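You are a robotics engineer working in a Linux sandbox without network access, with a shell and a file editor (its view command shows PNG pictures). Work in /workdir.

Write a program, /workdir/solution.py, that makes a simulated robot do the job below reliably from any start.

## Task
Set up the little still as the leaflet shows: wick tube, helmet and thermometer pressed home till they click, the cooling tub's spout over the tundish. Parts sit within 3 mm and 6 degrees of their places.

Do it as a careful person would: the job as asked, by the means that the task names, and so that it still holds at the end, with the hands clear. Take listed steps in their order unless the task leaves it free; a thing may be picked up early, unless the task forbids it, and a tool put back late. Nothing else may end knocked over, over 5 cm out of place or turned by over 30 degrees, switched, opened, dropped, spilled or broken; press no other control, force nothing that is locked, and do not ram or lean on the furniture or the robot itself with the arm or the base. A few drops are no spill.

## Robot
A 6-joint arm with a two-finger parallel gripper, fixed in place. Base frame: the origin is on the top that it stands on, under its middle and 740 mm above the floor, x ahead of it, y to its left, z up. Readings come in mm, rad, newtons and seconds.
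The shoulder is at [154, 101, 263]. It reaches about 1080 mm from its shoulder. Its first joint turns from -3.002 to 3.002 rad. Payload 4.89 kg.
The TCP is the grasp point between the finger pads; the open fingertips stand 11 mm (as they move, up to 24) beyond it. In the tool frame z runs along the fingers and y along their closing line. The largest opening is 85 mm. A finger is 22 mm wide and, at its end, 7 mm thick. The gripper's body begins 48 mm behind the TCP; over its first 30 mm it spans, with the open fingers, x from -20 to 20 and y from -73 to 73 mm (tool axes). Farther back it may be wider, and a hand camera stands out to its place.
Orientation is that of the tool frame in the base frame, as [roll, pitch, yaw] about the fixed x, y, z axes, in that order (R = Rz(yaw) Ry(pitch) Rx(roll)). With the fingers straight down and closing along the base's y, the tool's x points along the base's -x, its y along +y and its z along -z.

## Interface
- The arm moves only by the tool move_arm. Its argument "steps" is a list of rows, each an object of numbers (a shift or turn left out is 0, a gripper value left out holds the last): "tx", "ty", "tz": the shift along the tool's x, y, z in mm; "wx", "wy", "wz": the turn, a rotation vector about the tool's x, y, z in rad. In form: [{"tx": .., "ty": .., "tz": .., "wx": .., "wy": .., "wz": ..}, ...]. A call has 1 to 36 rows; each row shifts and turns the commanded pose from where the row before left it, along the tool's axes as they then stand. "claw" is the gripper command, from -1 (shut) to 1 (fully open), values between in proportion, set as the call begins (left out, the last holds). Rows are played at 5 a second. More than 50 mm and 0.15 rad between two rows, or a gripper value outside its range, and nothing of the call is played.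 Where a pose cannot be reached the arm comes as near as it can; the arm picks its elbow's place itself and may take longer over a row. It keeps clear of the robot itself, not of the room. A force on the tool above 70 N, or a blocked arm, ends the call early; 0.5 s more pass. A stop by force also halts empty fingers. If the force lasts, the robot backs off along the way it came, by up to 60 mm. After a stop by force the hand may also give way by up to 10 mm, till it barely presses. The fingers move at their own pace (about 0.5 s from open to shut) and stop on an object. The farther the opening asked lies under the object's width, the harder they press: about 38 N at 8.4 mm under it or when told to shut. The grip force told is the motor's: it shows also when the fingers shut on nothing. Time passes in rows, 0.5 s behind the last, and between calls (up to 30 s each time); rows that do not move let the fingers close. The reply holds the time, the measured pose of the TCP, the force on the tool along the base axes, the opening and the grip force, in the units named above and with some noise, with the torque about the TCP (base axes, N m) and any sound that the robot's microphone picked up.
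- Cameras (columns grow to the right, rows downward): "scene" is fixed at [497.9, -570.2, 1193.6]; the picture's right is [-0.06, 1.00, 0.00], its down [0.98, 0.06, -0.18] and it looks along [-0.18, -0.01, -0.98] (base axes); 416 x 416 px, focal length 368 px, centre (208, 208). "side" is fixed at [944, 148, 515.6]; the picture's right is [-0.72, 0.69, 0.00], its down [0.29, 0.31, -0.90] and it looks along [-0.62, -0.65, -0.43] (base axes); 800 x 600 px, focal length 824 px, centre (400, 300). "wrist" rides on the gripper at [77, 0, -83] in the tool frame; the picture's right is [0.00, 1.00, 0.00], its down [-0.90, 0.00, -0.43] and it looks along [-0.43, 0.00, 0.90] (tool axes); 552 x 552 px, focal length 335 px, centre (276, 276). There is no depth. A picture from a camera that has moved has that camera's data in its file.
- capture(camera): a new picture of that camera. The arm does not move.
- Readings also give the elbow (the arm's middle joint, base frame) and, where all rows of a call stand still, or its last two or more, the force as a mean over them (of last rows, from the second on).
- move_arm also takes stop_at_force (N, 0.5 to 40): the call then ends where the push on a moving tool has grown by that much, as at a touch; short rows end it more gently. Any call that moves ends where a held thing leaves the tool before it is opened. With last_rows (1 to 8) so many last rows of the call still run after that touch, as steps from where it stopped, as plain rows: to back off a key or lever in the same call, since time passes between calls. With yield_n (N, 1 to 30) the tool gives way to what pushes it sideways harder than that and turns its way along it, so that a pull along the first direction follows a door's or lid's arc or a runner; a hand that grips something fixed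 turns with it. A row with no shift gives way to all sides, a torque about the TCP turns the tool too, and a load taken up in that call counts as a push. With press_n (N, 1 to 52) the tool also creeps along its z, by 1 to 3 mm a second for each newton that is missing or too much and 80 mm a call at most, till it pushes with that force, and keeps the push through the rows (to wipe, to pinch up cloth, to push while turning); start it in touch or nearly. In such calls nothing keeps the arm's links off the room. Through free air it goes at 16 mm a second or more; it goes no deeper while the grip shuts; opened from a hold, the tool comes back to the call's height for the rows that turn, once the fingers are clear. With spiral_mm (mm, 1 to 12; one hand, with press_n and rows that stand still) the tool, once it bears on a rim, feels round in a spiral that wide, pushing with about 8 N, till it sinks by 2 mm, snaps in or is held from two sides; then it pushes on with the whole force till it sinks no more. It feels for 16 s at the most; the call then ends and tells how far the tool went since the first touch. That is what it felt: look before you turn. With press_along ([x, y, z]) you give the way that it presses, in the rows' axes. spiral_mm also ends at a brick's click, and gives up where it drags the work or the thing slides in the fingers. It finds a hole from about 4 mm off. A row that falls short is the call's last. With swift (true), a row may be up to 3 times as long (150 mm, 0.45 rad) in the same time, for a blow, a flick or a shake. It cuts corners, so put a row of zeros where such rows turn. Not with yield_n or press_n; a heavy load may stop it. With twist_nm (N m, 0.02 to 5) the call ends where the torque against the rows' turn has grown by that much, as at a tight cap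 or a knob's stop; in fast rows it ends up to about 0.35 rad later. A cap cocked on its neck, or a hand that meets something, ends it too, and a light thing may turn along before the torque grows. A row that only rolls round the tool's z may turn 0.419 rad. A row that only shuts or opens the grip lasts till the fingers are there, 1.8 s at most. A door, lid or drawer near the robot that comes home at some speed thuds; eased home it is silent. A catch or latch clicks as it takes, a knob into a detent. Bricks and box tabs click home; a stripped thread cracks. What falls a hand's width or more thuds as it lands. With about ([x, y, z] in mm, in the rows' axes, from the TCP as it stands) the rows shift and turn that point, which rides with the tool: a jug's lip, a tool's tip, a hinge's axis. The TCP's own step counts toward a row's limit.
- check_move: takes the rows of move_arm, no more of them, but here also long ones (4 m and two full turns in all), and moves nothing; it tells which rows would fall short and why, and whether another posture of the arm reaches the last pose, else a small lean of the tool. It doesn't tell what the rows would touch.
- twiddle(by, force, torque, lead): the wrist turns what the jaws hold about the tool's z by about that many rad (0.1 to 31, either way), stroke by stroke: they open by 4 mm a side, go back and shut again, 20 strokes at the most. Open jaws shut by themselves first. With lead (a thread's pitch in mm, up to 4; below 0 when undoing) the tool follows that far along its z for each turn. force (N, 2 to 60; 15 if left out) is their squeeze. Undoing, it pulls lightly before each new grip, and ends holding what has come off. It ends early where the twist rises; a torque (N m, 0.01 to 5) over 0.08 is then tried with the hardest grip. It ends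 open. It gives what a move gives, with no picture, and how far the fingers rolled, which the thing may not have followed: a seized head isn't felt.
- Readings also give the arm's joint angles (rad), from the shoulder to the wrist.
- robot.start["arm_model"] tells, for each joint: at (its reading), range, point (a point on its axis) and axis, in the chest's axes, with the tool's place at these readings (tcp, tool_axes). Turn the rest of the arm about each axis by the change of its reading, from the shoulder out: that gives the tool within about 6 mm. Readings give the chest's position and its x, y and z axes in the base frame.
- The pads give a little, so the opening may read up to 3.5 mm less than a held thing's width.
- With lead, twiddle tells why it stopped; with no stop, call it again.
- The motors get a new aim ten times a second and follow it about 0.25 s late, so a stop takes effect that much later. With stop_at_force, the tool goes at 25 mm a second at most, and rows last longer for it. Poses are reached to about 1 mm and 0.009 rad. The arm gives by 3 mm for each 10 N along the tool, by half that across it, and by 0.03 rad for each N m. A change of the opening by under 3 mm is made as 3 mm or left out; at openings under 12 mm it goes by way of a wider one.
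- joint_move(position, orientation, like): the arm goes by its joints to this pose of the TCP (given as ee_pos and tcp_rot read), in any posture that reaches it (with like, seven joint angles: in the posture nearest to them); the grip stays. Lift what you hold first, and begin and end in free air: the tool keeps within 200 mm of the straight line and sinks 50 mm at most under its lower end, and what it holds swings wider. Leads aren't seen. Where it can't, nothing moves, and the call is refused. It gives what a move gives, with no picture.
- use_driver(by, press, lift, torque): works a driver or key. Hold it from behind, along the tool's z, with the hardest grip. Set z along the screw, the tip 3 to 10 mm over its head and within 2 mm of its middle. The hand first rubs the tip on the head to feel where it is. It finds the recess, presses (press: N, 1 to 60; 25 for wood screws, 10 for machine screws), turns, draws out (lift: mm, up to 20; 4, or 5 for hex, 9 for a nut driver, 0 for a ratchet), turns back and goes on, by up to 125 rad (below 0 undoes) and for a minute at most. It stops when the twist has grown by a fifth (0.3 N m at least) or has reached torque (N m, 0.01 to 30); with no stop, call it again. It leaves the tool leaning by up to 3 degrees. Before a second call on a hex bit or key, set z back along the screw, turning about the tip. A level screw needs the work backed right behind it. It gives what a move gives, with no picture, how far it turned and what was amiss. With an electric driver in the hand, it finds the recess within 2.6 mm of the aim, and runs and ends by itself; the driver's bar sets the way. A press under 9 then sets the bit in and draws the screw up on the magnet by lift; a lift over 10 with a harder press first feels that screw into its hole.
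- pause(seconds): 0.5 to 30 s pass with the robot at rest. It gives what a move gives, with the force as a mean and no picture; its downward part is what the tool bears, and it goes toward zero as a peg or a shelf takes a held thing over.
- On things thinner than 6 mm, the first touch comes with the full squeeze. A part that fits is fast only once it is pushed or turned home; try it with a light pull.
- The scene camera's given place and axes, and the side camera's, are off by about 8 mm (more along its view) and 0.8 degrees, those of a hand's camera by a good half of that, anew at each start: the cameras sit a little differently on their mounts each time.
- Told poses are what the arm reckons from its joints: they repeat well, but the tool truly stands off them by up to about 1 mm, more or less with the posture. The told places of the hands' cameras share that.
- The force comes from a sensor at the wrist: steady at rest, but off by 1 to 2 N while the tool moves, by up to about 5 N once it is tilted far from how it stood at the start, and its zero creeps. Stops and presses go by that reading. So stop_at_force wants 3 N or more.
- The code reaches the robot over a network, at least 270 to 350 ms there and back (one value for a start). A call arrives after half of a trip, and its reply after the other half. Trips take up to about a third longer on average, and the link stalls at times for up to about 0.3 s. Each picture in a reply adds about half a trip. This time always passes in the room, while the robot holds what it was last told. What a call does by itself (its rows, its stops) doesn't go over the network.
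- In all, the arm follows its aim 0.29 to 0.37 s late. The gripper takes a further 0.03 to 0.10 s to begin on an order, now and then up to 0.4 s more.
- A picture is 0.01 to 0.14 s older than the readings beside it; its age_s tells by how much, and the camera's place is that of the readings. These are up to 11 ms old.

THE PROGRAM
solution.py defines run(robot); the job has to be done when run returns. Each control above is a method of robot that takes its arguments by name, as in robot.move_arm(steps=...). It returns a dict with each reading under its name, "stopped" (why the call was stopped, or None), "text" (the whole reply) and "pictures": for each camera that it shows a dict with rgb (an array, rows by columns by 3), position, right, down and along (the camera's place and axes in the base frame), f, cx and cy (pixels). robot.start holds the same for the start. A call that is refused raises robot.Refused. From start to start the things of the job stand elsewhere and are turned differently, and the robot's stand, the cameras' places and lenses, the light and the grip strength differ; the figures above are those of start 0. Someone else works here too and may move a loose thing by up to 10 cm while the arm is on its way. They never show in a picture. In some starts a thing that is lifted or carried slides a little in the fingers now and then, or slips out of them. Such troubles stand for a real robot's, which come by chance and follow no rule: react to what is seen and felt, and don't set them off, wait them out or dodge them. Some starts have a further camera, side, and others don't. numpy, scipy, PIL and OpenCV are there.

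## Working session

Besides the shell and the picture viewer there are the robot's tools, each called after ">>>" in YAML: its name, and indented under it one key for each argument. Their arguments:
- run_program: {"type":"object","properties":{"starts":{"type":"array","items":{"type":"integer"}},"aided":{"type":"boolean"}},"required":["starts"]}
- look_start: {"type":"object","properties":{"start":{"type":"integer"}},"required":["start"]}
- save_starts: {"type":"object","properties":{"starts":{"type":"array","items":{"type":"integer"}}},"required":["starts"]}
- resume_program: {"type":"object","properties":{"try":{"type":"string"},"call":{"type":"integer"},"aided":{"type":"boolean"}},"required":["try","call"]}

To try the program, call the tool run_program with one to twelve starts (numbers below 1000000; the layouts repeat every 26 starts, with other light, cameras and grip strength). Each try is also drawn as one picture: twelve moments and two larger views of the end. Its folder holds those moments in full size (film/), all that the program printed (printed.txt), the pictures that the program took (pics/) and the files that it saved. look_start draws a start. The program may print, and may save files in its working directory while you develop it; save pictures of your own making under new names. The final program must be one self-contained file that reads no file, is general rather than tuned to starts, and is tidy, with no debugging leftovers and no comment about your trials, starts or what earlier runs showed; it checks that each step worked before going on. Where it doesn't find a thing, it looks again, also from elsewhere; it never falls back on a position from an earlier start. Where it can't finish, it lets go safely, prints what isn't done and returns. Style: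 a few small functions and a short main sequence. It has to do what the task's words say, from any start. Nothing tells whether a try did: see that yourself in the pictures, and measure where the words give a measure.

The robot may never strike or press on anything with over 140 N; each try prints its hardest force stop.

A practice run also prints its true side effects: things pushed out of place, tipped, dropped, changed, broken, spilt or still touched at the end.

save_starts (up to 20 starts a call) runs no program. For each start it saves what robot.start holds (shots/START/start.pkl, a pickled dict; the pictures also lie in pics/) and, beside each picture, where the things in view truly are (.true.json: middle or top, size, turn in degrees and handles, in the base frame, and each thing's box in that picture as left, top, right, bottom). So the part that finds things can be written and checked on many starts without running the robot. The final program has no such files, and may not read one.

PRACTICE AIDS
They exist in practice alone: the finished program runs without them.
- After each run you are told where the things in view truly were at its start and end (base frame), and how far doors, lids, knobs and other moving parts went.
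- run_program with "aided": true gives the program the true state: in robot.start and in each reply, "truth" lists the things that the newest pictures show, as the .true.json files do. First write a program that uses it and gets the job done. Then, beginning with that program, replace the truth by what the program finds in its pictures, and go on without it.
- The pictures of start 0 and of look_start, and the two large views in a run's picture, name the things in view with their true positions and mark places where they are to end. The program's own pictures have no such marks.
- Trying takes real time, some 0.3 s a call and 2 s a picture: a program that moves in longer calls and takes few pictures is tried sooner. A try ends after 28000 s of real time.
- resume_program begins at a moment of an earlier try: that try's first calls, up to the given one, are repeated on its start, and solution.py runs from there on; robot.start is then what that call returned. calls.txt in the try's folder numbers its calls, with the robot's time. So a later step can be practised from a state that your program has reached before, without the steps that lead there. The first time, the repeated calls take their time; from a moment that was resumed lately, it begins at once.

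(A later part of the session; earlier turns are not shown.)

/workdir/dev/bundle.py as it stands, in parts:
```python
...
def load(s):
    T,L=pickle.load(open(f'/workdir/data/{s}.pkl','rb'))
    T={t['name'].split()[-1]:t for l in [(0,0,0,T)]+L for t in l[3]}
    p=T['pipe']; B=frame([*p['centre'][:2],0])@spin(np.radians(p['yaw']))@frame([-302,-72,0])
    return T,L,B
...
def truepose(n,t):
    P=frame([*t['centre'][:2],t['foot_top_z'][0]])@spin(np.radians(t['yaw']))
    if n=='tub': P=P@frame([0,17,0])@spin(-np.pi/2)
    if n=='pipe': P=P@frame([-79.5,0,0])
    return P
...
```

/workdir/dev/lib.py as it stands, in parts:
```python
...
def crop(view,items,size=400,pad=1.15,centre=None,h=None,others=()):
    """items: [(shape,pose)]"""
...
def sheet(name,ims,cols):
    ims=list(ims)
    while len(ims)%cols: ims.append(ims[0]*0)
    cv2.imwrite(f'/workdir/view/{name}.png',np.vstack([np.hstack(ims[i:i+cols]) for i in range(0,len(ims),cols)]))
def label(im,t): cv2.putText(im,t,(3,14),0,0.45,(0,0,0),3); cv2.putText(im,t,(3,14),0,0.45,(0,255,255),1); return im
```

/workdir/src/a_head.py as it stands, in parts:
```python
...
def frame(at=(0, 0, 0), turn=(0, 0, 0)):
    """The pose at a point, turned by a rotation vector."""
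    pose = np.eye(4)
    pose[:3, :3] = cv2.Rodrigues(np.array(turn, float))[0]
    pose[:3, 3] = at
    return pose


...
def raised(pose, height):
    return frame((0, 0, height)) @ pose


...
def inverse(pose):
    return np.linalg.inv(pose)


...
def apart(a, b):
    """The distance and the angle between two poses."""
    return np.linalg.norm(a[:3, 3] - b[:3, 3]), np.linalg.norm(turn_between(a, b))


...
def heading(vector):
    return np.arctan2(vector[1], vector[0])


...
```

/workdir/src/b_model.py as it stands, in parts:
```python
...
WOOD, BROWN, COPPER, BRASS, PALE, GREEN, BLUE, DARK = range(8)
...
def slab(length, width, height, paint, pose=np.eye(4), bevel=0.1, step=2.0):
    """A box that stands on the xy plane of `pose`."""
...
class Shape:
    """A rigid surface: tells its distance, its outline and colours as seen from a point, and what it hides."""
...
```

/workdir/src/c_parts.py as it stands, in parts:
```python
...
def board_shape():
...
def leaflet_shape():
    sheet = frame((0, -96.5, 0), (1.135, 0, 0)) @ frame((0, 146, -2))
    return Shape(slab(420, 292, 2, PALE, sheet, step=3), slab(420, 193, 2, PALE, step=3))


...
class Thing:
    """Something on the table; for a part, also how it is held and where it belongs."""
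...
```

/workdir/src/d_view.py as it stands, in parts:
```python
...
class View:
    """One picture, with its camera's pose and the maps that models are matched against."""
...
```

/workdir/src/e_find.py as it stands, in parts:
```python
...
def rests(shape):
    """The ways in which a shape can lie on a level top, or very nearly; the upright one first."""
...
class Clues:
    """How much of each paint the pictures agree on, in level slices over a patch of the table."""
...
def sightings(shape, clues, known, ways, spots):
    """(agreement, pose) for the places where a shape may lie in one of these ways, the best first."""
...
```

View /workdir/view/leaf.png

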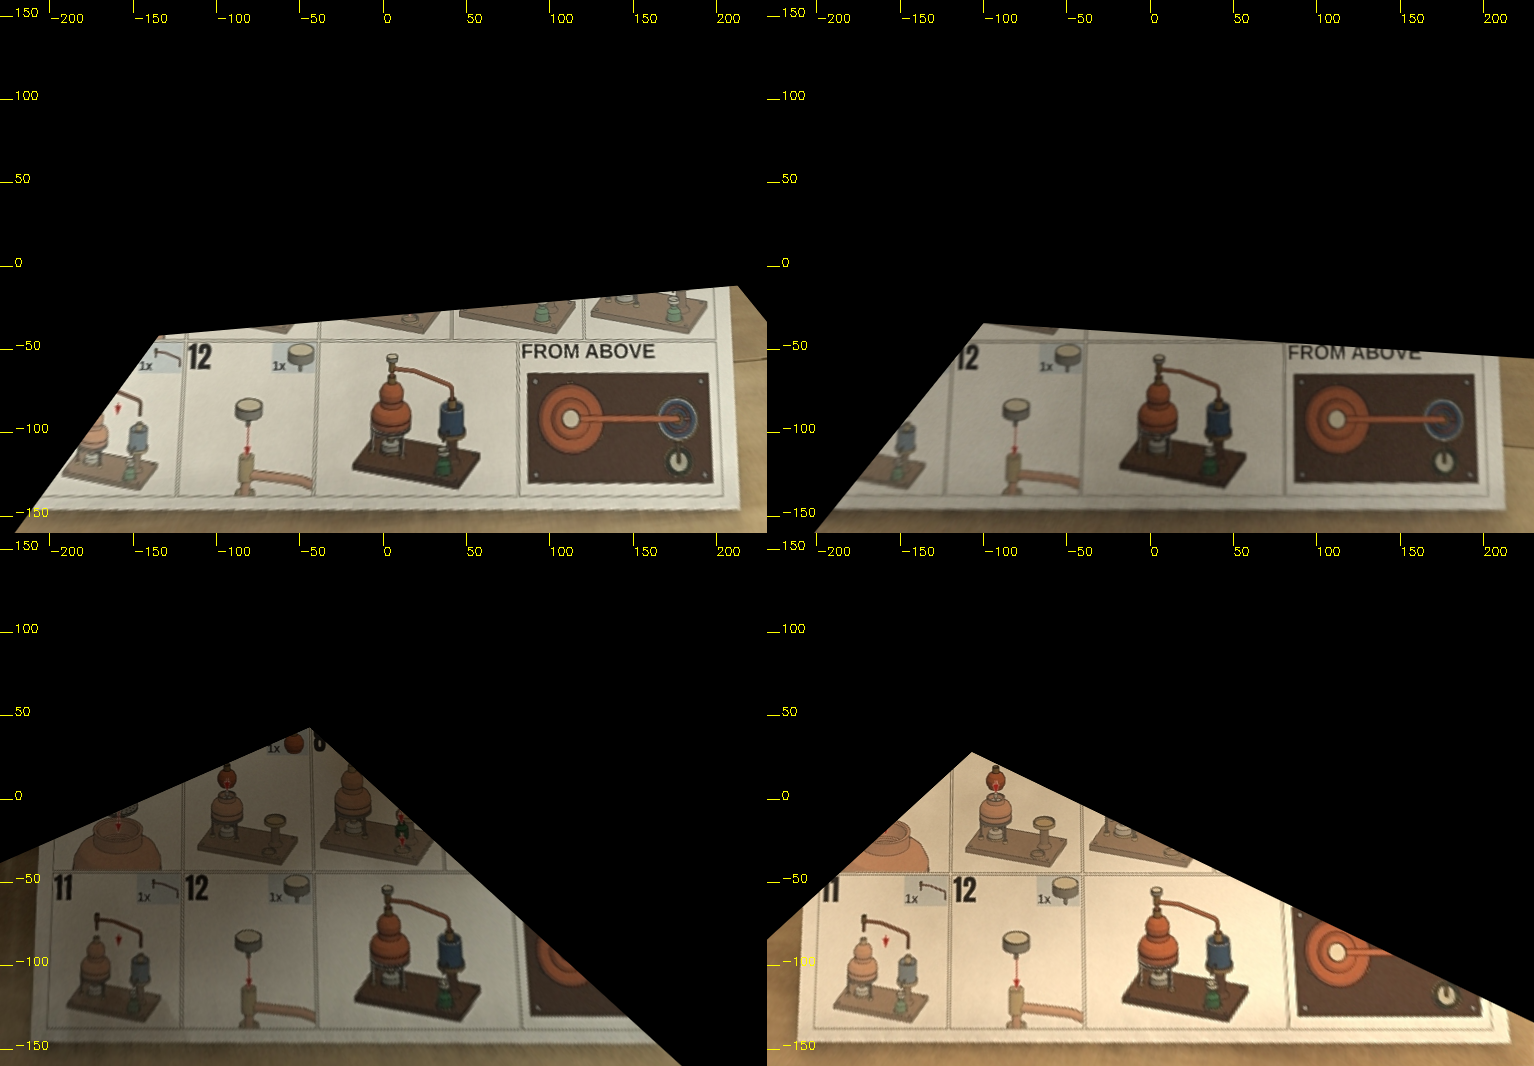

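```bash
cd /workdir && export OMP_NUM_THREADS=1 OPENBLAS_NUM_THREADS=1; python - <<'E'
import re
p='src/c_parts.py'; s=open(p).read()
s=s.replace("""    return Shape(slab(420, 292, 2, PALE, sheet, step=3), slab(420, 193, 2, PALE, step=3))""","""    plan = slab(110, 66, 1, COPPER, sheet @ frame((141, -97.5, 2)), step=3)
    return Shape(slab(420, 292, 2, PALE, sheet, step=3), slab(420, 193, 2, PALE, step=3), plan)""")
open(p,'w').write(s)
E
cat > dev/l1.py <<'E'
exec(open('/workdir/dev/bundle.py').read())
np.set_printoptions(precision=2,suppress=True,linewidth=200,legacy='1.25')
leaf=Thing('leaflet',leaflet_shape()); board=Thing('board',board_shape(),top=16); ims=[]
for s in map(int,sys.argv[1:]):
    T={t['name'].split()[-1]:t for f in glob.glob(f'shots/{s}/pics/*.true.json') for t in json.load(open(f))['things']}
    st=pickle.load(open(f'shots/{s}/start.pkl','rb')); v=View(st['pictures']['scene'])
    B=raised(truepose('pipe',T['pipe']),-8)@frame((-226.4,-73,0)); board.pose=B
    t0=time.time(); C=Clues([v],B@frame((0,280,0)),(600,200),8,[board]); S=sightings(leaf.shape,C,[board],rests(leaf.shape)[:1],4)
    S=[x for x in S if apart(x[1],B)[1]<.5]
    print(s,[(round(sc,2),*(inverse(B)@p)[:2,3].round(),round(np.degrees(heading((inverse(B)@p)[:3,0])))) for sc,p in S[:3]],round(time.time()-t0,1))
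    ims.append(label(crop(v,[(leaf.shape,S[0][1])] if S else [],250,centre=(208,208),h=208),str(s)))
sheet('leaf',ims,7)
E
python dev/l1.py $(seq 0 27)
```

```text
0 [(0.47, -358.0, 298.0, -4), (0.47, -358.0, 298.0, -4), (0.26, -352.0, 315.0, -10)] 0.6
1 [(0.41, -244.0, 289.0, -4), (0.24, -246.0, 303.0, -9), (0.21, -365.0, 297.0, -4)] 0.5
2 [(0.15, -318.0, 254.0, -5), (0.15, -311.0, 291.0, -10), (0.1, -325.0, 210.0, 25)] 0.6
3 [(0.45, -239.0, 318.0, -5), (0.33, -239.0, 311.0, 0), (0.28, -361.0, 329.0, -5)] 0.5
4 [(0.41, -264.0, 246.0, 1), (0.3, -262.0, 263.0, -3), (0.2, -251.0, 282.0, -11)] 0.5
5 [(0.36, -266.0, 319.0, 4), (0.32, -265.0, 322.0, 3), (0.18, -283.0, 311.0, 13)] 0.5
6 [(0.48, -308.0, 309.0, 3), (0.47, -308.0, 309.0, 3), (0.31, -302.0, 325.0, -2)] 0.5
7 [(0.47, -317.0, 278.0, 2), (0.35, -317.0, 284.0, 5), (0.3, -319.0, 277.0, 8)] 0.4
8 [(0.43, -261.0, 278.0, 9), (0.16, -258.0, 299.0, -7)] 0.7
9 [(0.44, -352.0, 282.0, -3), (0.24, -365.0, 280.0, 6), (0.19, -347.0, 316.0, -10)] 0.4
10 [(0.21, -215.0, 308.0, -1), (0.1, -326.0, 274.0, -12), (0.1, -342.0, 293.0, -17)] 0.5
11 [(0.52, -254.0, 250.0, -2), (0.52, -254.0, 250.0, -2), (0.38, -254.0, 255.0, 0)] 0.5
12 [(0.25, -256.0, 307.0, 6), (0.14, -284.0, 323.0, 0), (0.11, -71.0, 335.0, 12)] 0.5
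13 [(0.58, -300.0, 300.0, -8), (0.36, -301.0, 292.0, -10), (0.24, -406.0, 313.0, -7)] 0.5
14 [(0.09, 407.0, 240.0, -18)] 0.5
15 [(0.53, -352.0, 302.0, -6), (0.37, -353.0, 309.0, -4), (0.31, -353.0, 291.0, -10)] 0.4
16 [(0.46, -337.0, 306.0, 5), (0.45, -336.0, 306.0, 5), (0.28, -350.0, 309.0, 11)] 0.5
17 [(0.13, -373.0, 274.0, -23), (0.11, -379.0, 313.0, 4), (0.1, 353.0, 434.0, 25)] 0.5
18 [(0.5, -206.0, 313.0, 0), (0.35, -207.0, 321.0, 3), (0.17, -374.0, 301.0, 12)] 0.6
19 [(0.22, -218.0, 326.0, -4)] 0.4
20 [(0.49, -298.0, 270.0, -9), (0.38, -298.0, 274.0, -7), (0.11, -436.0, 339.0, -19)] 0.6
21 [(0.39, 29.0, 416.0, 26), (0.27, -71.0, 367.0, 26), (0.22, -402.0, 194.0, -6)] 0.6
22 [(0.35, -271.0, 292.0, -5), (0.22, -286.0, 248.0, 12), (0.19, -399.0, 281.0, -3)] 0.7
23 [(0.39, -282.0, 288.0, 2), (0.27, -283.0, 294.0, 5), (0.26, -279.0, 281.0, -4)] 0.4
24 [(0.24, -258.0, 366.0, 2), (0.19, 156.0, 431.0, -2), (0.16, 143.0, 404.0, 16)] 0.5
25 [(0.4, -329.0, 232.0, -7), (0.22, -406.0, 241.0, -7), (0.19, -168.0, 231.0, 2)] 0.6
26 [(0.51, -339.0, 293.0, -4), (0.26, -349.0, 312.0, -6), (0.15, -449.0, 305.0, -11)] 0.7
27 [(0.45, -270.0, 283.0, -4), (0.21, 251.0, 513.0, -7), (0.2, -254.0, 272.0, -11)] 0.5
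```

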